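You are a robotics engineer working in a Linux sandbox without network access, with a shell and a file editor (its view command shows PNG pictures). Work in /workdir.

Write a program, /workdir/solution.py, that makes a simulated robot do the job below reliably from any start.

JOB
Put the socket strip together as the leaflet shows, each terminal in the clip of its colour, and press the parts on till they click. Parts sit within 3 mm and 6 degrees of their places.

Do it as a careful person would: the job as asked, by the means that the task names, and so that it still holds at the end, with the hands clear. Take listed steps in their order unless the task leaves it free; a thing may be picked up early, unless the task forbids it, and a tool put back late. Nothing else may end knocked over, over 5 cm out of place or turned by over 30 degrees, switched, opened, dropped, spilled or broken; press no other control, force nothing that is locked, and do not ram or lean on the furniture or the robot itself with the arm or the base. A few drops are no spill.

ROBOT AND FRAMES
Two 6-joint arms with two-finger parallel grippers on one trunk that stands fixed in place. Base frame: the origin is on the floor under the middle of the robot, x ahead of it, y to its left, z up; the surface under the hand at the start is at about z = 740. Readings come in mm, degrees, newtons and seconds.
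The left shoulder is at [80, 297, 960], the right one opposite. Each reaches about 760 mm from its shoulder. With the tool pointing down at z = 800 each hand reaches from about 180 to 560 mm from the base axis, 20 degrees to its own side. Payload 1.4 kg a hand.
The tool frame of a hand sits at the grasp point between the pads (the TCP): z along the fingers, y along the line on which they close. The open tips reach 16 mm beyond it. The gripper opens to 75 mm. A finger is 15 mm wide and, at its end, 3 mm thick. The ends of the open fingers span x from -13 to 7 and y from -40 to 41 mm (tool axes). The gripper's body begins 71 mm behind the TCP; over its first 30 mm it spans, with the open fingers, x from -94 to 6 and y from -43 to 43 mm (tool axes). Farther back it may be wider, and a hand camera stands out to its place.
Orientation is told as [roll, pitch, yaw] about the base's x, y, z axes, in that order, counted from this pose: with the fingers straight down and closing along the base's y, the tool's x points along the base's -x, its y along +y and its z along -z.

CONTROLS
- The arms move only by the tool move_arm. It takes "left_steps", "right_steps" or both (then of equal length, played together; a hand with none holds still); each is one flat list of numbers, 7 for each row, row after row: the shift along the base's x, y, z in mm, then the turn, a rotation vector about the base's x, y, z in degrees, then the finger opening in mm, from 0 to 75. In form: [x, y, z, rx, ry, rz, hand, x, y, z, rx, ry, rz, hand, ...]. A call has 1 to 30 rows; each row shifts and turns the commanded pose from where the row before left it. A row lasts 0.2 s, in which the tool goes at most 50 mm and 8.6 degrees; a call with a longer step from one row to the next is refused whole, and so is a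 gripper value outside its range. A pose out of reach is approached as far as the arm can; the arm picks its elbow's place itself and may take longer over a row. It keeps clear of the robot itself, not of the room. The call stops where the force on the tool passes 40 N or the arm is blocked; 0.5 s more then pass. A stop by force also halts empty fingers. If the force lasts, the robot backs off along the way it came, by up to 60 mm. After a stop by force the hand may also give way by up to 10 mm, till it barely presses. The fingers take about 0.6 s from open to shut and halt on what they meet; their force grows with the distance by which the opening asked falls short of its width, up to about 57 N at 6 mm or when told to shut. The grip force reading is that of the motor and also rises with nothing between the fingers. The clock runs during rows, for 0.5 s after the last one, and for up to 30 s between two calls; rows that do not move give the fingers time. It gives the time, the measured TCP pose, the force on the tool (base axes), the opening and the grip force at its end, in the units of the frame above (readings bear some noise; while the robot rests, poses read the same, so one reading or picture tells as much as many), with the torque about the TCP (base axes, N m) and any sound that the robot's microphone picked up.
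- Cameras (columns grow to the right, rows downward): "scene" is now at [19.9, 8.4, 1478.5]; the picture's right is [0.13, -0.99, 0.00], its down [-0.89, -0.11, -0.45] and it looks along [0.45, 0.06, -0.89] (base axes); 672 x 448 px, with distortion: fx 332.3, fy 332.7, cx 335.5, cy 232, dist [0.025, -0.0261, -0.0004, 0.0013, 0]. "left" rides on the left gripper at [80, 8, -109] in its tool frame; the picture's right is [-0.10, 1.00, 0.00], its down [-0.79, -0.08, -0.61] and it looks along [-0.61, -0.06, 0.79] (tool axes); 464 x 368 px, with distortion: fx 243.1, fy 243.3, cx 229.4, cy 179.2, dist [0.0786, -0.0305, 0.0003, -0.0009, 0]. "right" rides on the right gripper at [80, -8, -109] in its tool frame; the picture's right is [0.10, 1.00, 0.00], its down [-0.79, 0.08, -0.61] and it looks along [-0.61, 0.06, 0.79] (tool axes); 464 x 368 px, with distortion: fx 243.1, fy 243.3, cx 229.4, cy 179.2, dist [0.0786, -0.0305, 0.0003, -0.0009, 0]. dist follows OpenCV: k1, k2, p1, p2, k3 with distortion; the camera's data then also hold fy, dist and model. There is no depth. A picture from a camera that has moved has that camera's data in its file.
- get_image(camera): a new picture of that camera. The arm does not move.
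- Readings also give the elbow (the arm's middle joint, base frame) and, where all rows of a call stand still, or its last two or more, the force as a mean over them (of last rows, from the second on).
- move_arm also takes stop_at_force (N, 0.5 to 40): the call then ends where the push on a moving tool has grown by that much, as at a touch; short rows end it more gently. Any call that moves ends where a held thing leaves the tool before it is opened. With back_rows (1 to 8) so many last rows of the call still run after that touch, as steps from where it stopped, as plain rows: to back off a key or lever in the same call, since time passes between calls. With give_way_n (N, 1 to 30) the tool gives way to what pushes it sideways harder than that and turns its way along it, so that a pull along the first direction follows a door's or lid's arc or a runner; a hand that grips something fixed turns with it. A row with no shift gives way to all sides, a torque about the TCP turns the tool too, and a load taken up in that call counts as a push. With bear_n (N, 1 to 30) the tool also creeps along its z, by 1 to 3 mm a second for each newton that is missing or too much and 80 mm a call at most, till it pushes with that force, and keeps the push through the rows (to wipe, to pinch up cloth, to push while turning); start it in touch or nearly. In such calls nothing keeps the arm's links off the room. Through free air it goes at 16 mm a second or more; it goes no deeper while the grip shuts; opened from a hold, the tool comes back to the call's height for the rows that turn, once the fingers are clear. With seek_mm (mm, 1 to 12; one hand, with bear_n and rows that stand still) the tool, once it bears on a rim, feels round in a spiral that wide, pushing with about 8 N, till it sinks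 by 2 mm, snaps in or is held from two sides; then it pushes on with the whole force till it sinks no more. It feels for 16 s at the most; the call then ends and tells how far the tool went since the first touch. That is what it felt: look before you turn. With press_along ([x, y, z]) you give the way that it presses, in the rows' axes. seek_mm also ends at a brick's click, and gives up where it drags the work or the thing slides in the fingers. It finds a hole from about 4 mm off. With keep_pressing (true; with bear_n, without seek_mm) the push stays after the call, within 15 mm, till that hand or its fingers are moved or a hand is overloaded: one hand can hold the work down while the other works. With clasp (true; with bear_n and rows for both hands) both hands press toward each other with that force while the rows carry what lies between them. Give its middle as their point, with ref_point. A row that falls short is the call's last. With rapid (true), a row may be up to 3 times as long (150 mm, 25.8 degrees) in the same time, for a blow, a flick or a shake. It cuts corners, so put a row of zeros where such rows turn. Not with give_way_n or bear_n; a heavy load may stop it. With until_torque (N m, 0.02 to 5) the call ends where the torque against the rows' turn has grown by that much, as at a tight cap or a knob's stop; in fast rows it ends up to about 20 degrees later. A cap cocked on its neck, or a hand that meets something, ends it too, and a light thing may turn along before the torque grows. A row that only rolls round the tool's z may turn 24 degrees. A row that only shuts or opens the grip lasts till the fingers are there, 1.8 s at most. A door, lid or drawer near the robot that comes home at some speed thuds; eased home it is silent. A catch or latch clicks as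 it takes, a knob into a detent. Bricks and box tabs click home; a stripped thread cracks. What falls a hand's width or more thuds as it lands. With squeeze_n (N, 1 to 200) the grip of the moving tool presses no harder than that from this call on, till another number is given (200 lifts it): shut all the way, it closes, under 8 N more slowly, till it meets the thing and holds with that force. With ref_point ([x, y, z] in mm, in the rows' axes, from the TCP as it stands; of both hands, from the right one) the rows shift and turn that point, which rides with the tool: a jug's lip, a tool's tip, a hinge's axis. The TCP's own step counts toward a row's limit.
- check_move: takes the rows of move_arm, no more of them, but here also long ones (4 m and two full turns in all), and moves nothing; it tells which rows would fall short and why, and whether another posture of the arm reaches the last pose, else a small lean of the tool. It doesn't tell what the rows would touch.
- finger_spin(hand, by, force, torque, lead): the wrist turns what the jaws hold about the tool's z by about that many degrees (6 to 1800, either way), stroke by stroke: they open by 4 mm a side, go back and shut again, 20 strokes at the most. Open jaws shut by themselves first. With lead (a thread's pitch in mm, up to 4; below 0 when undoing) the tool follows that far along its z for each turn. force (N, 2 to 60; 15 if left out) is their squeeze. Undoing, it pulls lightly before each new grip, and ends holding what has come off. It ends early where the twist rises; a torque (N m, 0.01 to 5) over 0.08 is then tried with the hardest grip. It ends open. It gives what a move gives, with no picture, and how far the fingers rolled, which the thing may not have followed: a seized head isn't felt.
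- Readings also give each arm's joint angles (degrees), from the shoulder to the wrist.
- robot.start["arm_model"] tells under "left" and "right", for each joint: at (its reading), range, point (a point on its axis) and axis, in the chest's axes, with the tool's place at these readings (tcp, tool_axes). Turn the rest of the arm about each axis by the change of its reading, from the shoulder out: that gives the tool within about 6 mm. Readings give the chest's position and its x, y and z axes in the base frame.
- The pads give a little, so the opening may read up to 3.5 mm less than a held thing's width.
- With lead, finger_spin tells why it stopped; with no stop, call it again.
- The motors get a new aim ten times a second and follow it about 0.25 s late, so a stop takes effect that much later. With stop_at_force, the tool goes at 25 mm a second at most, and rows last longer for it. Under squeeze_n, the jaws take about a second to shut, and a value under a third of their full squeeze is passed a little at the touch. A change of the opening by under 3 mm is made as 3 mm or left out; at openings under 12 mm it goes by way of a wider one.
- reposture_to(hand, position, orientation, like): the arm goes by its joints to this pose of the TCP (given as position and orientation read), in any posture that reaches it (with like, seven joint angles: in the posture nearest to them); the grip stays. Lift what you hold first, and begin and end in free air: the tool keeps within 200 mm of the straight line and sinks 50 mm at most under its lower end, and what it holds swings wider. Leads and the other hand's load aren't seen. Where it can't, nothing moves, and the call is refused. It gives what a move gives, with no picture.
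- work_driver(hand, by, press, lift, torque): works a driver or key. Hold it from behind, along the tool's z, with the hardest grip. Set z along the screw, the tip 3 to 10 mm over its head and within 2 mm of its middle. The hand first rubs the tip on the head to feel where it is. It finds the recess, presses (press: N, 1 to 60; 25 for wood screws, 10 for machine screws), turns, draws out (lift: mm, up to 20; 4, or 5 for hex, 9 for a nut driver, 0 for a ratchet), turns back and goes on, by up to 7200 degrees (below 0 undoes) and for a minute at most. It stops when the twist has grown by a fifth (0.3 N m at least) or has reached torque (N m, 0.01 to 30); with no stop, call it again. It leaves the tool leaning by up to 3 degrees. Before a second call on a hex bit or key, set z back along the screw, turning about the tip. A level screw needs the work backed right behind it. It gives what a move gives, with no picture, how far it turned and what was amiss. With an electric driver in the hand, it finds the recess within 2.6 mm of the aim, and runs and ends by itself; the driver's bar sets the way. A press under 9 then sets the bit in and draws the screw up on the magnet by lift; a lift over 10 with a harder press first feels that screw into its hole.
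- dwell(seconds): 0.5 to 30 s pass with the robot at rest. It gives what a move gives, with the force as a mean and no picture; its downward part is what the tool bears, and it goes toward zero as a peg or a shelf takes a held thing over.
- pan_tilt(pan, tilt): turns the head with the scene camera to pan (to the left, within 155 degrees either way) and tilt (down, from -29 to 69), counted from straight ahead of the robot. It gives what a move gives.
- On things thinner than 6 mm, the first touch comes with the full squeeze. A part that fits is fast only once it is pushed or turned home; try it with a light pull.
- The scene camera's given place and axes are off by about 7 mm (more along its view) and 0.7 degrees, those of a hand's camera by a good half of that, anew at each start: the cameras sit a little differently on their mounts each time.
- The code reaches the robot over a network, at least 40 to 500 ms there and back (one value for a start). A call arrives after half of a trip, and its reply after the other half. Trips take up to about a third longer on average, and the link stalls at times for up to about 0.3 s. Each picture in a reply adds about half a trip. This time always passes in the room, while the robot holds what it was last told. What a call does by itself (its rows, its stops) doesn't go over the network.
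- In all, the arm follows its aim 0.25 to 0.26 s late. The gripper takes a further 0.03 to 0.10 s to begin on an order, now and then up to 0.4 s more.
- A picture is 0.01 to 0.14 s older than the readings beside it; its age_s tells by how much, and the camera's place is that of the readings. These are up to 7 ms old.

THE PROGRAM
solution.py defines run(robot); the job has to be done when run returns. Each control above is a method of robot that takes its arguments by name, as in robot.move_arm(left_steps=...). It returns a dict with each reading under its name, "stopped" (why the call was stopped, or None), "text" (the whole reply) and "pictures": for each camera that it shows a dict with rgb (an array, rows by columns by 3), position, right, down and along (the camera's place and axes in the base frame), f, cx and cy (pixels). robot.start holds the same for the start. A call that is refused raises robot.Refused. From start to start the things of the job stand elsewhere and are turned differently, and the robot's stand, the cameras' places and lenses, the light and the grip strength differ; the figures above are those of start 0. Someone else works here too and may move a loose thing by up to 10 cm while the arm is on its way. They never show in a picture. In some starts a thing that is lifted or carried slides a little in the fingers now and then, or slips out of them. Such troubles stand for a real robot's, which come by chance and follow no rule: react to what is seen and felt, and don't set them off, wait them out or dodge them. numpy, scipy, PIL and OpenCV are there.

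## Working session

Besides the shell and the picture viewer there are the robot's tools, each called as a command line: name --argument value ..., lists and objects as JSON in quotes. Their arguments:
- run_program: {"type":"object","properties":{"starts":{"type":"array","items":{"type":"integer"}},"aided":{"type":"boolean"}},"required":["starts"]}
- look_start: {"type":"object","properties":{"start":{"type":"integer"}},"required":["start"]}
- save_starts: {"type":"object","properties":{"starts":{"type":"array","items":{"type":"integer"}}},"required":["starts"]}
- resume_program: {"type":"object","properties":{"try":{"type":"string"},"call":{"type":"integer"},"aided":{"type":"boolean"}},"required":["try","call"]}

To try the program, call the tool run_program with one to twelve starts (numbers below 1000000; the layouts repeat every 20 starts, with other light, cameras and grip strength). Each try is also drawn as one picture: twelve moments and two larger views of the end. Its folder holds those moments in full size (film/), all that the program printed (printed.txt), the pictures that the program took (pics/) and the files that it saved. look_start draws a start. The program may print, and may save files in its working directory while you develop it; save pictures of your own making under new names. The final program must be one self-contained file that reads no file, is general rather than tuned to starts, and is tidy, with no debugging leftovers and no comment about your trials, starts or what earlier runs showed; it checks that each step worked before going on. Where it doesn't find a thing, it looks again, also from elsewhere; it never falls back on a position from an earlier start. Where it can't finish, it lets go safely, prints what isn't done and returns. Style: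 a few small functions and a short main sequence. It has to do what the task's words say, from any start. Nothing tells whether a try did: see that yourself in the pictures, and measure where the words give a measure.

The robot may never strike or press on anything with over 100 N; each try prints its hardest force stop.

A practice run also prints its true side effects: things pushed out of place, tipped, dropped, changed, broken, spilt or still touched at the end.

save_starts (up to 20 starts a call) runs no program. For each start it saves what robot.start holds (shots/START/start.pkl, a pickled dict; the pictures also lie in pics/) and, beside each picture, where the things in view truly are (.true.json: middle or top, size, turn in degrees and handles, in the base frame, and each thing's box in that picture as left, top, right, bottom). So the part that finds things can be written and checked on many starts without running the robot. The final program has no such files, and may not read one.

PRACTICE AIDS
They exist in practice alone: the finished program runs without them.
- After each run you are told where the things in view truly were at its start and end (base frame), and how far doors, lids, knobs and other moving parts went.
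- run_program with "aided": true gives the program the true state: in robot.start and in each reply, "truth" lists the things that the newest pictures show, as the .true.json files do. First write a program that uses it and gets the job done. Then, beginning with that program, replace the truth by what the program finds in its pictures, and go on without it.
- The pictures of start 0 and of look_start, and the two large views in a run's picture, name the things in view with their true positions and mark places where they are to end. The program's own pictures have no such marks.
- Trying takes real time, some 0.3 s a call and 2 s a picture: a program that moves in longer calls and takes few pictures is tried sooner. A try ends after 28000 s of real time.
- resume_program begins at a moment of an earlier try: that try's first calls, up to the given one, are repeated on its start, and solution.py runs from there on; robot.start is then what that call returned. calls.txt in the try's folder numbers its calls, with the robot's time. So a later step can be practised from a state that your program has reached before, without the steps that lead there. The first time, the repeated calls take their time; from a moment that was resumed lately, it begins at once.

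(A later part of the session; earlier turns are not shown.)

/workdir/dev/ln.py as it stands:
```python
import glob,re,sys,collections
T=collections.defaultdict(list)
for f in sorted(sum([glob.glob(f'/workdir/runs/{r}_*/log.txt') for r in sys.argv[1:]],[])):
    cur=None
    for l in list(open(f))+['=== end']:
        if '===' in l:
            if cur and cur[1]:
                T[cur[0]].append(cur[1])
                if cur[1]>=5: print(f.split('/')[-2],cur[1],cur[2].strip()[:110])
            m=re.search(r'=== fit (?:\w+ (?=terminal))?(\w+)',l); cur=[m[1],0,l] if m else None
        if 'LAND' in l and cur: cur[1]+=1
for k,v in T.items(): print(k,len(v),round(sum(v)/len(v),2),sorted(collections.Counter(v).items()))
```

run_program --starts '[200,201,202,203,204,205,206,207,214,215,216,291]' --aided true

```text
start 200: the program ran to its end; ended at 712 s after 431 calls; force stops 0; side effects: none; picture: runs/045_start200/film.png
truly, at the start (base frame, mm): socket housing middle [400.0, 121.0, 759.0], turned -65.0 degrees; cable grommet middle [358.0, 449.0, 756.0], turned -80.0 degrees; cable grommet middle [374.0, 360.0, 756.0], turned -80.0 degrees; brown terminal middle [309.0, 323.0, 752.0], turned -80.0 degrees; green terminal middle [285.0, 461.0, 752.0], turned -80.0 degrees; blue terminal middle [297.0, 392.0, 752.0], turned -80.0 degrees; carrier frame middle [469.0, 423.0, 751.0], turned -80.0 degrees; socket module middle [376.0, -86.0, 759.0], turned -93.0 degrees; socket module middle [367.0, -245.0, 759.0], turned -93.0 degrees; switch module middle [371.0, -166.0, 757.0], turned -93.0 degrees; switch rocker middle [294.0, -121.0, 750.0], turned -93.0 degrees; switch rocker middle [289.0, -201.0, 750.0], turned -93.0 degrees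; cover frame middle [466.0, -171.0, 750.0], turned -93.0 degrees; green module tray middle [391.0, -167.0, 746.0], turned -93.0 degrees; green terminal tray middle [395.0, 410.0, 746.0], turned -80.0 degrees; socket leaflet middle [680.0, 110.0, 873.0], turned -90.0 degrees
truly, at the end (base frame, mm): socket housing middle [358.0, 63.0, 759.0], turned -91.0 degrees; cable grommet middle [359.0, 156.0, 766.0], turned -90.0 degrees; cable grommet middle [357.0, -31.0, 766.0], turned -91.0 degrees; green terminal middle [358.0, 63.0, 753.0], turned 88.0 degrees; blue terminal middle [357.0, 13.0, 753.0], turned -92.0 degrees; carrier frame middle [358.0, 63.0, 779.0], turned -91.0 degrees; socket module middle [358.0, 117.0, 785.0], turned -91.0 degrees; socket module middle [357.0, 9.0, 785.0], turned -91.0 degrees; switch module middle [358.0, 63.0, 784.0], turned -90.0 degrees; switch rocker middle [358.0, 75.0, 797.0], turned -91.0 degrees; switch rocker middle [358.0, 51.0, 797.0], turned -91.0 degrees; cover frame middle [358.0, 63.0, 792.0], turned -91.0 degrees; green terminal tray middle [395.0, 410.0, 746.0], turned -80.0 degrees; spray rose middle [540.0, -505.0, 754.0], turned -90.0 degrees; swirl ring middle [540.0, -580.0, 754.0], turned -90.0 degrees; green module tray middle [391.0, -167.0, 746.0], turned -93.0 degrees
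the socket strip is together

start 201: the program ran to its end; ended at 1035 s after 527 calls; force stops 0; side effects: none; picture: runs/045_start201/film.png
truly, at the start (base frame, mm): socket housing middle [427.0, 192.0, 759.0], turned -81.0 degrees; cable grommet middle [402.0, 503.0, 756.0], turned -81.0 degrees; cable grommet middle [416.0, 414.0, 756.0], turned -81.0 degrees; brown terminal middle [351.0, 378.0, 752.0], turned -81.0 degrees; green terminal middle [329.0, 516.0, 752.0], turned -81.0 degrees; blue terminal middle [340.0, 447.0, 752.0], turned -81.0 degrees; carrier frame middle [513.0, 475.0, 751.0], turned -81.0 degrees; socket module middle [414.0, -25.0, 759.0], turned -84.0 degrees; socket module middle [432.0, -184.0, 759.0], turned -84.0 degrees; switch module middle [423.0, -105.0, 757.0], turned -84.0 degrees; switch rocker middle [339.0, -74.0, 750.0], turned -84.0 degrees; switch rocker middle [348.0, -153.0, 750.0], turned -84.0 degrees; cover frame middle [517.0, -94.0, 750.0], turned -84.0 degrees; green module tray middle [443.0, -102.0, 746.0], turned -84.0 degrees; green terminal tray middle [439.0, 463.0, 746.0], turned -81.0 degrees
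truly, at the end (base frame, mm): socket housing middle [362.0, 114.0, 759.0], turned -83.0 degrees; cable grommet middle [373.0, 20.0, 766.0], turned -83.0 degrees; carrier frame middle [362.0, 114.0, 779.0], turned -83.0 degrees; socket module middle [356.0, 167.0, 785.0], turned -84.0 degrees; socket module middle [368.0, 60.0, 785.0], turned -83.0 degrees; switch module middle [362.0, 114.0, 784.0], turned -83.0 degrees; switch rocker middle [361.0, 126.0, 797.0], turned -84.0 degrees; switch rocker middle [364.0, 102.0, 797.0], turned -84.0 degrees; cover frame middle [362.0, 114.0, 792.0], turned -83.0 degrees; green terminal tray middle [439.0, 463.0, 746.0], turned -81.0 degrees; spray rose middle [590.0, -455.0, 754.0], turned -90.0 degrees; swirl ring middle [590.0, -530.0, 754.0], turned -90.0 degrees; new cartridge middle [585.0, -610.0, 764.0], turned -90.0 degrees
the socket strip is together

start 202: the program ran to its end; ended at 829 s after 425 calls; force stops 0; side effects: none; picture: runs/045_start202/film.png
truly, at the start (base frame, mm): socket housing middle [464.0, 19.0, 759.0], turned -86.0 degrees; cable grommet middle [459.0, 340.0, 756.0], turned -101.0 degrees; cable grommet middle [442.0, 251.0, 756.0], turned -101.0 degrees; brown terminal middle [368.0, 241.0, 752.0], turned -101.0 degrees; green terminal middle [396.0, 378.0, 752.0], turned -101.0 degrees; blue terminal middle [382.0, 309.0, 752.0], turned -101.0 degrees; carrier frame middle [556.0, 286.0, 751.0], turned 58.0 degrees; socket module middle [474.0, -188.0, 759.0], turned -93.0 degrees; socket module middle [466.0, -348.0, 759.0], turned -93.0 degrees; switch module middle [470.0, -268.0, 757.0], turned -93.0 degrees; switch rocker middle [392.0,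 -224.0, 750.0], turned -93.0 degrees; switch rocker middle [388.0, -304.0, 750.0], turned -93.0 degrees; cover frame middle [549.0, -263.0, 750.0], turned 92.0 degrees; green terminal tray middle [480.0, 290.0, 746.0], turned -101.0 degrees; green module tray middle [490.0, -269.0, 746.0], turned -93.0 degrees
truly, at the end (base frame, mm): socket housing middle [388.0, -14.0, 759.0], turned -91.0 degrees; cable grommet middle [387.0, -108.0, 766.0], turned -91.0 degrees; brown terminal middle [389.0, 36.0, 753.0], turned -90.0 degrees; green terminal middle [388.0, -14.0, 753.0], turned 89.0 degrees; blue terminal middle [387.0, -64.0, 753.0], turned -92.0 degrees; carrier frame middle [388.0, -14.0, 779.0], turned -91.0 degrees; socket module middle [389.0, 40.0, 785.0], turned -90.0 degrees; socket module middle [387.0, -68.0, 785.0], turned -91.0 degrees; switch module middle [388.0, -14.0, 784.0], turned -91.0 degrees; switch rocker middle [388.0, -26.0, 797.0], turned -91.0 degrees; switch rocker middle [388.0, -2.0, 797.0], turned -91.0 degrees; cover frame middle [388.0, -14.0, 792.0], turned 89.0 degrees; green terminal tray middle [480.0, 290.0, 746.0], turned -101.0 degrees; green module tray middle [490.0, -269.0, 746.0], turned -93.0 degrees
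the socket strip is together

start 203: the program ran to its end; ended at 864 s after 448 calls; force stops 0; side effects: none; picture: runs/045_start203/film.png
truly, at the start (base frame, mm): socket housing middle [503.0, 50.0, 759.0], turned -59.0 degrees; cable grommet middle [478.0, 371.0, 756.0], turned -88.0 degrees; cable grommet middle [482.0, 281.0, 756.0], turned -88.0 degrees; brown terminal middle [413.0, 253.0, 752.0], turned -88.0 degrees; green terminal middle [407.0, 393.0, 752.0], turned -88.0 degrees; blue terminal middle [410.0, 323.0, 752.0], turned -88.0 degrees; carrier frame middle [585.0, 330.0, 751.0], turned -88.0 degrees; socket module middle [478.0, -165.0, 759.0], turned -99.0 degrees; socket module middle [453.0, -323.0, 759.0], turned -99.0 degrees; switch module middle [465.0, -244.0, 757.0], turned -99.0 degrees; switch rocker middle [393.0, -192.0, 750.0], turned -99.0 degrees; switch rocker middle [380.0, -271.0, 750.0], turned -99.0 degrees; cover frame middle [559.0, -259.0, 750.0], turned -99.0 degrees; green terminal tray middle [510.0, 327.0, 746.0], turned -88.0 degrees; green module tray middle [485.0, -247.0, 746.0], turned -99.0 degrees
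truly, at the end (base frame, mm): socket housing middle [415.0, 8.0, 759.0], turned -85.0 degrees; cable grommet middle [407.0, 102.0, 766.0], turned -85.0 degrees; cable grommet middle [409.0, -68.0, 756.0], turned -89.0 degrees; brown terminal middle [410.0, 58.0, 753.0], turned -85.0 degrees; green terminal middle [415.0, 8.0, 753.0], turned -86.0 degrees; blue terminal middle [419.0, -42.0, 753.0], turned -87.0 degrees; carrier frame middle [415.0, 8.0, 779.0], turned -85.0 degrees; socket module middle [419.0, -46.0, 785.0], turned -86.0 degrees; socket module middle [410.0, 62.0, 785.0], turned -85.0 degrees; switch module middle [415.0, 8.0, 784.0], turned -85.0 degrees; switch rocker middle [416.0, -4.0, 797.0], turned -87.0 degrees; switch rocker middle [413.0, 20.0, 797.0], turned -85.0 degrees; cover frame middle [415.0, 8.0, 792.0], turned -85.0 degrees; green terminal tray middle [510.0, 327.0, 746.0], turned -88.0 degrees; green module tray middle [485.0, -247.0, 746.0], turned -99.0 degrees; spray rose middle [640.0, -555.0, 754.0], turned -90.0 degrees
the socket strip is together

start 204: the program ran to its end; ended at 912 s after 498 calls; force stops 0; side effects: none; picture: runs/045_start204/film.png
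truly, at the start (base frame, mm): socket housing middle [459.0, 174.0, 759.0], turned -64.0 degrees; cable grommet middle [441.0, 511.0, 756.0], turned -84.0 degrees; cable grommet middle [449.0, 422.0, 756.0], turned -84.0 degrees; brown terminal middle [382.0, 390.0, 752.0], turned -84.0 degrees; green terminal middle [368.0, 529.0, 752.0], turned -84.0 degrees; blue terminal middle [375.0, 460.0, 752.0], turned -84.0 degrees; carrier frame middle [549.0, 477.0, 751.0], turned -84.0 degrees; socket module middle [456.0, -52.0, 759.0], turned -90.0 degrees; socket module middle [455.0, -212.0, 759.0], turned -90.0 degrees; switch module middle [455.0, -132.0, 757.0], turned -90.0 degrees; switch rocker middle [375.0, -92.0, 750.0], turned -90.0 degrees; switch rocker middle [375.0, -172.0, 750.0], turned -90.0 degrees; cover frame middle [550.0, -133.0, 750.0], turned -90.0 degrees; green terminal tray middle [475.0, 469.0, 746.0], turned -84.0 degrees; green module tray middle [475.0, -132.0, 746.0], turned -90.0 degrees; spray rose middle [640.0, -455.0, 754.0], turned -90.0 degrees
truly, at the end (base frame, mm): socket housing middle [391.0, 98.0, 759.0], turned -89.0 degrees; carrier frame middle [391.0, 98.0, 779.0], turned 91.0 degrees; socket module middle [390.0, 152.0, 785.0], turned -89.0 degrees; socket module middle [391.0, 44.0, 785.0], turned -89.0 degrees; switch module middle [391.0, 98.0, 784.0], turned -89.0 degrees; switch rocker middle [390.0, 110.0, 797.0], turned -89.0 degrees; switch rocker middle [391.0, 86.0, 797.0], turned -89.0 degrees; cover frame middle [391.0, 98.0, 792.0], turned -89.0 degrees; green terminal tray middle [475.0, 469.0, 746.0], turned -84.0 degrees; spray rose middle [640.0, -455.0, 754.0], turned -90.0 degrees; swirl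 ring middle [640.0, -530.0, 754.0], turned -90.0 degrees
the socket strip is together

start 205: the program ran to its end; ended at 774 s after 439 calls; force stops 0; side effects: none; picture: runs/045_start205/film.png
truly, at the start (base frame, mm): socket housing middle [431.0, -7.0, 759.0], turned -76.0 degrees; cable grommet middle [417.0, 375.0, 756.0], turned -89.0 degrees; cable grommet middle [419.0, 285.0, 756.0], turned -89.0 degrees; brown terminal middle [350.0, 259.0, 752.0], turned -89.0 degrees; green terminal middle [346.0, 399.0, 752.0], turned -89.0 degrees; blue terminal middle [348.0, 329.0, 752.0], turned -89.0 degrees; carrier frame middle [523.0, 333.0, 751.0], turned -89.0 degrees; socket module middle [394.0, -215.0, 759.0], turned -76.0 degrees; socket module middle [433.0, -371.0, 759.0], turned -76.0 degrees; switch module middle [413.0, -293.0, 757.0], turned -76.0 degrees; switch rocker middle [326.0, -274.0, 750.0], turned -76.0 degrees; switch rocker middle [345.0, -351.0, 750.0], turned -76.0 degrees; cover frame middle [505.0, -270.0, 750.0], turned -76.0 degrees; green module tray middle [432.0, -288.0, 746.0], turned -76.0 degrees; green terminal tray middle [448.0, 331.0, 746.0], turned -89.0 degrees; socket leaflet middle [724.0, 83.0, 873.0], turned -90.0 degrees
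truly, at the end (base frame, mm): socket housing middle [362.0, -13.0, 759.0], turned -88.0 degrees; cable grommet middle [365.0, -107.0, 766.0], turned -88.0 degrees; brown terminal middle [360.0, 37.0, 753.0], turned -88.0 degrees; green terminal middle [362.0, -13.0, 753.0], turned -89.0 degrees; blue terminal middle [363.0, -63.0, 753.0], turned -89.0 degrees; carrier frame middle [362.0, -13.0, 779.0], turned -88.0 degrees; socket module middle [360.0, 41.0, 785.0], turned -88.0 degrees; socket module middle [363.0, -67.0, 785.0], turned 91.0 degrees; switch module middle [362.0, -13.0, 784.0], turned -88.0 degrees; switch rocker middle [361.0, -1.0, 797.0], turned -89.0 degrees; switch rocker middle [362.0, -25.0, 797.0], turned 90.0 degrees; cover frame middle [362.0, -13.0, 792.0], turned -88.0 degrees; green terminal tray middle [448.0, 331.0, 746.0], turned -89.0 degrees; green module tray middle [432.0, -288.0, 746.0], turned -76.0 degrees; spray rose middle [590.0, -605.0, 754.0], turned -90.0 degrees
the socket strip is together

start 206: the program ran to its end; ended at 802 s after 456 calls; force stops 0; side effects: none; picture: runs/045_start206/film.png
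truly, at the start (base frame, mm): socket housing middle [475.0, -51.0, 759.0], turned -76.0 degrees; cable grommet middle [476.0, 291.0, 756.0], turned -94.0 degrees; cable grommet middle [470.0, 201.0, 756.0], turned -94.0 degrees; brown terminal middle [398.0, 181.0, 752.0], turned -94.0 degrees; green terminal middle [408.0, 321.0, 752.0], turned -94.0 degrees; blue terminal middle [403.0, 251.0, 752.0], turned -94.0 degrees; carrier frame middle [578.0, 239.0, 751.0], turned -94.0 degrees; socket module middle [462.0, -248.0, 759.0], turned -84.0 degrees; socket module middle [479.0, -407.0, 759.0], turned -84.0 degrees; switch module middle [471.0, -327.0, 757.0], turned -84.0 degrees; switch rocker middle [387.0, -296.0, 750.0], turned -84.0 degrees; switch rocker middle [396.0, -376.0, 750.0], turned -84.0 degrees; cover frame middle [565.0, -317.0, 750.0], turned -84.0 degrees; green module tray middle [490.0, -325.0, 746.0], turned -84.0 degrees; green terminal tray middle [503.0, 244.0, 746.0], turned -94.0 degrees
truly, at the end (base frame, mm): socket housing middle [409.0, -24.0, 759.0], turned -91.0 degrees; cable grommet middle [408.0, -118.0, 766.0], turned -90.0 degrees; brown terminal middle [410.0, 26.0, 753.0], turned -90.0 degrees; green terminal middle [409.0, -24.0, 753.0], turned 88.0 degrees; blue terminal middle [408.0, -74.0, 753.0], turned -92.0 degrees; carrier frame middle [409.0, -24.0, 779.0], turned -91.0 degrees; socket module middle [408.0, -78.0, 785.0], turned -91.0 degrees; socket module middle [410.0, 30.0, 785.0], turned -90.0 degrees; switch module middle [409.0, -24.0, 784.0], turned -90.0 degrees; switch rocker middle [409.0, -12.0, 797.0], turned -91.0 degrees; switch rocker middle [409.0, -36.0, 797.0], turned -92.0 degrees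; cover frame middle [409.0, -24.0, 792.0], turned -91.0 degrees; green module tray middle [490.0, -325.0, 746.0], turned -84.0 degrees; green terminal tray middle [503.0, 244.0, 746.0], turned -94.0 degrees
the socket strip is together

start 207: the program ran to its end; ended at 713 s after 421 calls; force stops 0; side effects: none; picture: runs/045_start207/film.png
truly, at the start (base frame, mm): socket housing middle [437.0, 85.0, 759.0], turned -95.0 degrees; cable grommet middle [371.0, 409.0, 756.0], turned -85.0 degrees; cable grommet middle [379.0, 320.0, 756.0], turned -85.0 degrees; brown terminal middle [311.0, 289.0, 752.0], turned -85.0 degrees; green terminal middle [299.0, 428.0, 752.0], turned -85.0 degrees; blue terminal middle [305.0, 359.0, 752.0], turned -85.0 degrees; carrier frame middle [513.0, 360.0, 751.0], turned -83.0 degrees; socket module middle [369.0, -134.0, 759.0], turned -83.0 degrees; socket module middle [390.0, -293.0, 759.0], turned -83.0 degrees; switch module middle [380.0, -213.0, 757.0], turned -83.0 degrees; switch rocker middle [295.0, -184.0, 750.0], turned -83.0 degrees; switch rocker middle [305.0, -263.0, 750.0], turned -83.0 degrees; cover frame middle [474.0, -201.0, 750.0], turned -83.0 degrees; green module tray middle [399.0, -211.0, 746.0], turned -83.0 degrees; green terminal tray middle [405.0, 367.0, 746.0], turned -85.0 degrees; socket leaflet middle [680.0, 60.0, 873.0], turned -90.0 degrees
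truly, at the end (base frame, mm): socket housing middle [345.0, 16.0, 759.0], turned -88.0 degrees; cable grommet middle [348.0, -78.0, 766.0], turned -88.0 degrees; brown terminal middle [344.0, 66.0, 753.0], turned -88.0 degrees; green terminal middle [345.0, 16.0, 753.0], turned 91.0 degrees; blue terminal middle [347.0, -34.0, 753.0], turned -89.0 degrees; carrier frame middle [345.0, 16.0, 779.0], turned -88.0 degrees; socket module middle [347.0, -38.0, 785.0], turned -88.0 degrees; socket module middle [344.0, 70.0, 785.0], turned -88.0 degrees; switch module middle [345.0, 16.0, 784.0], turned -89.0 degrees; switch rocker middle [345.0, 4.0, 797.0], turned -90.0 degrees; switch rocker middle [345.0, 28.0, 797.0], turned -89.0 degrees; cover frame middle [345.0, 16.0, 792.0], turned -89.0 degrees; green terminal tray middle [405.0, 367.0, 746.0], turned -85.0 degrees; spray rose middle [540.0, -555.0, 754.0], turned -90.0 degrees; green module tray middle [399.0, -211.0, 746.0], turned -83.0 degrees; swirl ring middle [540.0, -630.0, 754.0], turned -90.0 degrees
the socket strip is together

start 214: the program ran to its end; ended at 773 s after 429 calls; force stops 0; side effects: none; picture: runs/045_start214/film.png
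truly, at the start (base frame, mm): socket housing middle [360.0, 55.0, 759.0], turned -93.0 degrees; cable grommet middle [381.0, 377.0, 756.0], turned -89.0 degrees; cable grommet middle [383.0, 287.0, 756.0], turned -89.0 degrees; brown terminal middle [314.0, 261.0, 752.0], turned -89.0 degrees; green terminal middle [311.0, 401.0, 752.0], turned -89.0 degrees; blue terminal middle [312.0, 331.0, 752.0], turned -89.0 degrees; carrier frame middle [487.0, 334.0, 751.0], turned -89.0 degrees; socket module middle [362.0, -115.0, 759.0], turned -92.0 degrees; socket module middle [356.0, -274.0, 759.0], turned -92.0 degrees; switch module middle [359.0, -194.0, 757.0], turned -92.0 degrees; switch rocker middle [281.0, -151.0, 750.0], turned -92.0 degrees; switch rocker middle [278.0, -231.0, 750.0], turned -92.0 degrees; cover frame middle [454.0, -198.0, 750.0], turned -92.0 degrees; green module tray middle [379.0, -195.0, 746.0], turned -92.0 degrees; green terminal tray middle [412.0, 333.0, 746.0], turned -89.0 degrees; socket leaflet middle [680.0, 60.0, 873.0], turned -90.0 degrees
truly, at the end (base frame, mm): socket housing middle [384.0, 46.0, 759.0], turned -92.0 degrees; cable grommet middle [382.0, -48.0, 766.0], turned -92.0 degrees; brown terminal middle [385.0, 96.0, 753.0], turned -91.0 degrees; green terminal middle [384.0, 46.0, 753.0], turned 88.0 degrees; blue terminal middle [383.0, -4.0, 753.0], turned -92.0 degrees; carrier frame middle [384.0, 46.0, 779.0], turned -91.0 degrees; socket module middle [382.0, -8.0, 785.0], turned -92.0 degrees; socket module middle [385.0, 100.0, 785.0], turned -92.0 degrees; switch module middle [384.0, 46.0, 784.0], turned -91.0 degrees; switch rocker middle [384.0, 58.0, 797.0], turned -92.0 degrees; switch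 rocker middle [384.0, 34.0, 797.0], turned -93.0 degrees; cover frame middle [384.0, 46.0, 792.0], turned -92.0 degrees; green terminal tray middle [412.0, 333.0, 746.0], turned -89.0 degrees; spray rose middle [540.0, -555.0, 754.0], turned -90.0 degrees; green module tray middle [379.0, -195.0, 746.0], turned -92.0 degrees; swirl ring middle [540.0, -630.0, 754.0], turned -90.0 degrees
the socket strip is together

start 215: the program ran to its end; ended at 802 s after 478 calls; force stops 0; side effects: none; picture: runs/045_start215/film.png
truly, at the start (base frame, mm): socket housing middle [472.0, 42.0, 759.0], turned -61.0 degrees; cable grommet middle [447.0, 388.0, 756.0], turned -88.0 degrees; cable grommet middle [450.0, 298.0, 756.0], turned -88.0 degrees; brown terminal middle [381.0, 271.0, 752.0], turned -88.0 degrees; green terminal middle [376.0, 411.0, 752.0], turned -88.0 degrees; blue terminal middle [379.0, 341.0, 752.0], turned -88.0 degrees; carrier frame middle [562.0, 340.0, 751.0], turned 79.0 degrees; socket module middle [457.0, -148.0, 759.0], turned -87.0 degrees; socket module middle [466.0, -307.0, 759.0], turned -87.0 degrees; switch module middle [462.0, -227.0, 757.0], turned -87.0 degrees; switch rocker middle [380.0, -192.0, 750.0], turned -87.0 degrees; switch rocker middle [384.0, -272.0, 750.0], turned -87.0 degrees; cover frame middle [556.0, -222.0, 750.0], turned -87.0 degrees; green terminal tray middle [478.0, 345.0, 746.0], turned -88.0 degrees; green module tray middle [482.0, -226.0, 746.0], turned -87.0 degrees; spray rose middle [640.0, -555.0, 754.0], turned -90.0 degrees
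truly, at the end (base frame, mm): socket housing middle [391.0, -5.0, 759.0], turned -88.0 degrees; cable grommet middle [394.0, -99.0, 766.0], turned -88.0 degrees; brown terminal middle [390.0, 45.0, 753.0], turned -88.0 degrees; green terminal middle [391.0, -5.0, 753.0], turned -89.0 degrees; blue terminal middle [393.0, -55.0, 753.0], turned -90.0 degrees; carrier frame middle [391.0, -5.0, 779.0], turned -88.0 degrees; socket module middle [393.0, -59.0, 785.0], turned -88.0 degrees; socket module middle [390.0, 49.0, 785.0], turned -88.0 degrees; switch module middle [391.0, -5.0, 784.0], turned -88.0 degrees; switch rocker middle [391.0, 7.0, 797.0], turned -89.0 degrees; switch rocker middle [392.0, -17.0, 797.0], turned -90.0 degrees; cover frame middle [391.0, -5.0, 792.0], turned -88.0 degrees; green terminal tray middle [478.0, 345.0, 746.0], turned -88.0 degrees; green module tray middle [482.0, -227.0, 746.0], turned -87.0 degrees
the socket strip is together

start 216: the program ran to its end; ended at 661 s after 395 calls; force stops 0; side effects: none; picture: runs/045_start216/film.png
truly, at the start (base frame, mm): socket housing middle [372.0, 61.0, 759.0], turned -96.0 degrees; cable grommet middle [343.0, 363.0, 756.0], turned -85.0 degrees; cable grommet middle [350.0, 273.0, 756.0], turned -85.0 degrees; brown terminal middle [283.0, 242.0, 752.0], turned -85.0 degrees; green terminal middle [271.0, 382.0, 752.0], turned -85.0 degrees; blue terminal middle [277.0, 312.0, 752.0], turned -85.0 degrees; carrier frame middle [451.0, 327.0, 751.0], turned -85.0 degrees; socket module middle [389.0, -132.0, 759.0], turned -93.0 degrees; socket module middle [380.0, -291.0, 759.0], turned -93.0 degrees; switch module middle [384.0, -211.0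, 757.0], turned -93.0 degrees; switch rocker middle [306.0, -167.0, 750.0], turned -93.0 degrees; switch rocker middle [302.0, -247.0, 750.0], turned -93.0 degrees; cover frame middle [479.0, -217.0, 750.0], turned -93.0 degrees; green terminal tray middle [376.0, 321.0, 746.0], turned -85.0 degrees; green module tray middle [404.0, -212.0, 746.0], turned -93.0 degrees; socket leaflet middle [680.0, 46.0, 873.0], turned -90.0 degrees
truly, at the end (base frame, mm): socket housing middle [396.0, 53.0, 759.0], turned -94.0 degrees; cable grommet middle [390.0, -41.0, 766.0], turned -94.0 degrees; brown terminal middle [400.0, 103.0, 753.0], turned -93.0 degrees; green terminal middle [396.0, 53.0, 753.0], turned -95.0 degrees; blue terminal middle [392.0, 3.0, 753.0], turned -95.0 degrees; carrier frame middle [396.0, 53.0, 779.0], turned -94.0 degrees; socket module middle [392.0, -1.0, 785.0], turned -94.0 degrees; socket module middle [400.0, 107.0, 785.0], turned -94.0 degrees; switch module middle [396.0, 53.0, 784.0], turned -94.0 degrees; switch rocker middle [397.0, 65.0, 797.0], turned -94.0 degrees; switch rocker middle [395.0, 41.0, 797.0], turned -95.0 degrees; cover frame middle [396.0, 53.0, 792.0], turned -94.0 degrees; green terminal tray middle [376.0, 321.0, 746.0], turned -85.0 degrees; spray rose middle [540.0, -555.0, 754.0], turned -90.0 degrees; green module tray middle [404.0, -212.0, 746.0], turned -93.0 degrees; swirl ring middle [540.0, -630.0, 754.0], turned -90.0 degrees
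the socket strip is together

start 291: the program ran to its end; ended at 1289 s after 657 calls; force stops 0; side effects: none; picture: runs/045_start291/film.png
truly, at the start (base frame, mm): socket housing middle [528.0, 155.0, 759.0], turned -99.0 degrees; cable grommet middle [498.0, 475.0, 756.0], turned -76.0 degrees; cable grommet middle [519.0, 387.0, 756.0], turned -76.0 degrees; brown terminal middle [458.0, 346.0, 752.0], turned -76.0 degrees; green terminal middle [424.0, 482.0, 752.0], turned -76.0 degrees; blue terminal middle [441.0, 414.0, 752.0], turned -76.0 degrees; carrier frame middle [611.0, 456.0, 751.0], turned -76.0 degrees; socket module middle [540.0, -28.0, 759.0], turned -89.0 degrees; socket module middle [543.0, -187.0, 759.0], turned -89.0 degrees; switch module middle [542.0, -107.0, 757.0], turned -89.0 degrees; switch rocker middle [461.0, -69.0, 750.0], turned -89.0 degrees; switch rocker middle [463.0, -149.0, 750.0], turned -89.0 degrees; cover frame middle [616.0, -97.0, 750.0], turned -88.0 degrees; green terminal tray middle [538.0, 438.0, 746.0], turned -76.0 degrees; spray rose middle [690.0, -455.0, 754.0], turned -90.0 degrees
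truly, at the end (base frame, mm): socket housing middle [451.0, 116.0, 759.0], turned -88.0 degrees; carrier frame middle [451.0, 116.0, 779.0], turned -88.0 degrees; socket module middle [449.0, 170.0, 785.0], turned -88.0 degrees; socket module middle [452.0, 62.0, 785.0], turned -89.0 degrees; switch rocker middle [451.0, 128.0, 797.0], turned -89.0 degrees; switch rocker middle [451.0, 104.0, 797.0], turned -89.0 degrees; cover frame middle [451.0, 116.0, 792.0], turned -88.0 degrees; green terminal tray middle [538.0, 438.0, 746.0], turned -76.0 degrees
the socket strip is together
```

```bash
cd /workdir && python dev/hd.py 045 | cut -c1-220; python dev/ln.py 045
```

```text
045_start200 {'snap': 10} seated 12 worst [0.9 0.  1. ] [] Fmax 22
045_start201 {'snap': 10} seated 12 worst [1.6 0.  1. ] [] Fmax 25
045_start202 {'snap': 10} seated 12 worst [0.8 0.  1. ] [] Fmax 26
045_start203 {'snap': 10} seated 12 worst [22.2 10.   4. ] [('grommet', 93.5)] Fmax 23
045_start204 {'snap': 10} seated 12 worst [0.9 0.  2. ] [] Fmax 22
045_start205 {'snap': 10} seated 12 worst [0.9 0.  2. ] [] Fmax 26
045_start206 {'snap': 10} seated 12 worst [0.8 0.  1. ] [] Fmax 23
045_start207 {'snap': 10} seated 12 worst [1.4 0.  2. ] [] Fmax 23
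045_start214 {'snap': 10} seated 12 worst [1.4 0.  1. ] [] Fmax 23
045_start215 {'snap': 10} seated 12 worst [1.3 0.  2. ] [] Fmax 27
045_start216 {'snap': 10} seated 12 worst [0.9 0.  1. ] [] Fmax 23
045_start291 {'snap': 10} seated 12 worst [0.9 0.  1. ] [] Fmax 23
045_start215 6 [148] === fit grommet left 4.27 [ -0. -15.  -0.] [  0.   -15.     0.08]
045_start291 5 [164] === fit grommet left 3.00 [ -0. -15.  15.] [ -0.   -15.    -1.85]
terminal 36 1.08 [(1, 33), (2, 3)]
grommet 24 1.58 [(1, 19), (2, 2), (4, 1), (5, 1), (6, 1)]
carrier 12 1.0 [(1, 12)]
socket 24 1.08 [(1, 22), (2, 2)]
switch 12 1.25 [(1, 11), (4, 1)]
rocker 24 1.54 [(1, 16), (2, 4), (3, 3), (4, 1)]
cover 12 1.58 [(1, 7), (2, 4), (4, 1)]
```

```bash
cd /workdir && grep -E "===|LAND|HOME|SEATED|DOWN|MISHAP" runs/045_start203/log.txt | head -80 | cut -c1-200
```

```text
[11] === move housing left 4.13 [501.25  47.79] [375.   12.5] [  0. -20. -60.]
[26] === fit brown terminal left 3.00 [  0. -15. -75.] [  0. -15. -90.]
[48] LAND brown terminal ('00d1.5', 1, 1, 2.8) [ 1.26  0.41  0.96  0.49 -0.4   0.37] [5.6, -3.2, 0.6]
[49] DOWN [ 1.21  0.05 -0.42  0.4  -0.4   0.41] [-1.6, 1.5, 3.1]
[54] HOME [ 0.92  0.07 -0.58  0.51 -0.51  0.42]
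[58] SEATED 0.90
[58] === fit green terminal left 3.00 [  0. -15. -90.] [ -0.   -15.   -90.66]
[77] LAND green terminal ('00d1.5', 1, 1, 3.7) [-0.77  0.84  4.62  0.23 -0.74 -0.7 ] [4.6, -2.5, 1.9]
[87] LAND green terminal ('00d0.5', 1, 1, 1.7) [ 0.09  0.35  1.49  0.2   0.05 -0.92] [5.2, -2.8, -0.3]
[88] DOWN [ 0.1  -0.27 -0.08  0.02  0.06 -0.72] [0.1, 0.2, 4.8]
[93] HOME [ 0.07  0.07  0.15  0.16 -0.01 -0.69]
[97] SEATED 0.90
[97] === fit blue terminal left 3.00 [  0. -15. -90.] [ -0.   -15.   -90.04]
[118] LAND blue terminal ('00d1.5', 1, 1, 2.2) [ 0.12 -0.03  1.38  0.45 -0.41 -1.28] [3.8, -2.7, -0.6]
[119] DOWN [-0.23 -0.58 -0.28  0.36 -0.32 -1.27] [-0.4, 1.3, 3.3]
[124] HOME [ 0.03  0.03  0.14  0.55 -0.54 -1.31]
[128] SEATED 0.89
[128] === fit grommet left 3.00 [ -0. -15.  -0.] [  0.   -15.     0.85]
[152] LAND grommet ('00d1.5', 1, 1, 1.8) [-0.21 -2.28 14.34  0.08  0.49  1.09] [4.2, -1.9, -1.5]
[153] DOWN [-0.61 -3.72  0.34  0.2   0.41  1.03] [0.5, 0.5, 4.2]
[157] HOME [-0.67 -2.03  1.47  0.44  0.25  0.81]
[161] SEATED 0.92
[161] === fit grommet left 4.22 [ -0. -15.  -0.] [  0.   -15.     0.35]
[181] LAND grommet ('00d1.5', 1, 1, 8.1) [-10.79 -10.95  10.65  -0.48   0.66  -2.89] [5.7, -5.6, -1.1]
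[182] DOWN [-12.51 -13.23   0.16  -0.81   1.    -2.97] [-0.1, 1.1, 2.8]
[186] HOME [-16.87 -14.48  -9.15  -1.32   1.59  -2.66]
[190] SEATED 0.45
[200] === move carrier left 6.00 [584.02 325.8 ] [435.  327.5] [  0. -25.   6.]
[219] === fit carrier left 3.00 [  0. -15. -90.] [ -0.   -15.   -86.18]
[239] LAND carrier ('00d1.5', 1, 1, 1.5) [ 2.64  0.47  1.1   0.06 -0.3   0.18] [4.6, -4.2, -0.1]
[240] DOWN [ 2.23 -0.34 -0.36 -0.01 -0.19  0.35] [1.4, 0.0, 3.5]
[246] HOME [ 0.48  0.41 -1.15 -0.16 -0.15  0.24]
[250] SEATED 0.80
[250] === fit socket right 3.28 [  0. -15.  75.] [  0.  -15.   93.1]
[271] LAND socket ('00d1.5', -1, 1, 0.3) [ 0.29 -0.26  5.13 -0.15 -0.07  0.53] [6.1, 4.8, -0.9]
[272] DOWN [ 0.22 -0.49  0.75 -0.05  0.03  0.56] [0.2, -0.5, 1.3]
[278] HOME [-0.75 -0.02 -0.18  0.06  0.07  0.44]
[282] SEATED 0.96
[282] === fit socket right 3.00 [  0. -15.  75.] [  0.   -15.    93.25]
[303] LAND socket ('00d1.5', -1, 1, 0.6) [-0.21 -0.23  8.69 -0.12  0.01 -0.56] [5.0, 2.4, -1.2]
[304] DOWN [-0.3  -1.    1.05 -0.32  0.01 -0.53] [0.4, -0.4, 1.7]
[309] HOME [-0.23 -0.96 -0.53 -0.31 -0.03 -0.47]
[313] SEATED 0.97
[313] === fit switch right 3.00 [  0. -15.  75.] [  0.   -15.    93.42]
[332] LAND switch ('00d1.5', -1, 1, 1.3) [-0.53 -0.45  7.52 -0.19 -0.07  0.13] [5.3, 3.3, -1.2]
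[333] DOWN [-0.6  -0.91 -0.61 -0.29 -0.07  0.41] [1.0, -0.8, 2.1]
[337] HOME [-0.75 -0.27  0.06 -0.09 -0.    0.34]
[348] SEATED 0.81
[348] === fit rocker right 3.00 [  0. -15.  75.] [  0.   -15.    93.62]
[367] LAND rocker ('00d1.5', 1, 1, 1.8) [-0.07  0.19  1.18  0.18  0.21  0.68] [5.0, 3.4, -0.3]
[368] DOWN [-0.25 -0.5  -0.4   0.18  0.11  0.68] [2.2, 0.4, 3.9]
[373] HOME [-0.13 -0.25 -0.49  0.26  0.07  0.71]
[377] SEATED 0.82
[377] === fit rocker right 3.00 [  0. -15.  75.] [  0.   -15.    93.02]
[396] LAND rocker ('00d1.5', -1, 1, 5.7) [ 2.07 -0.66  6.43  0.62  0.46 -1.7 ] [4.2, 2.6, 2.2]
[406] LAND rocker ('00d0.5', -1, 1, 4.2) [ 0.24  0.11  1.71  0.08  0.32 -1.35] [5.3, 3.8, -0.2]
[407] DOWN [ 0.35 -0.45  0.34  0.26  0.02 -1.22] [-2.5, -3.0, 2.9]
[412] HOME [-0.13 -0.01  0.63  0.29  0.02 -1.3 ]
[416] SEATED 0.81
[416] === fit cover right 5.27 [  0. -15.  84.] [  0.   -15.    95.03]
[435] LAND cover ('00d1.5', -1, 1, 1.3) [ 2.19  1.29  5.4  -0.31  0.03 -0.29] [6.3, 4.2, -0.9]
[436] DOWN [ 2.52  0.89 -0.53 -0.4  -0.08 -0.49] [-0.9, -0.6, 1.5]
[442] HOME [ 2.87  0.47 -0.36 -0.21  0.13 -0.19]
[446] SEATED 0.95
```

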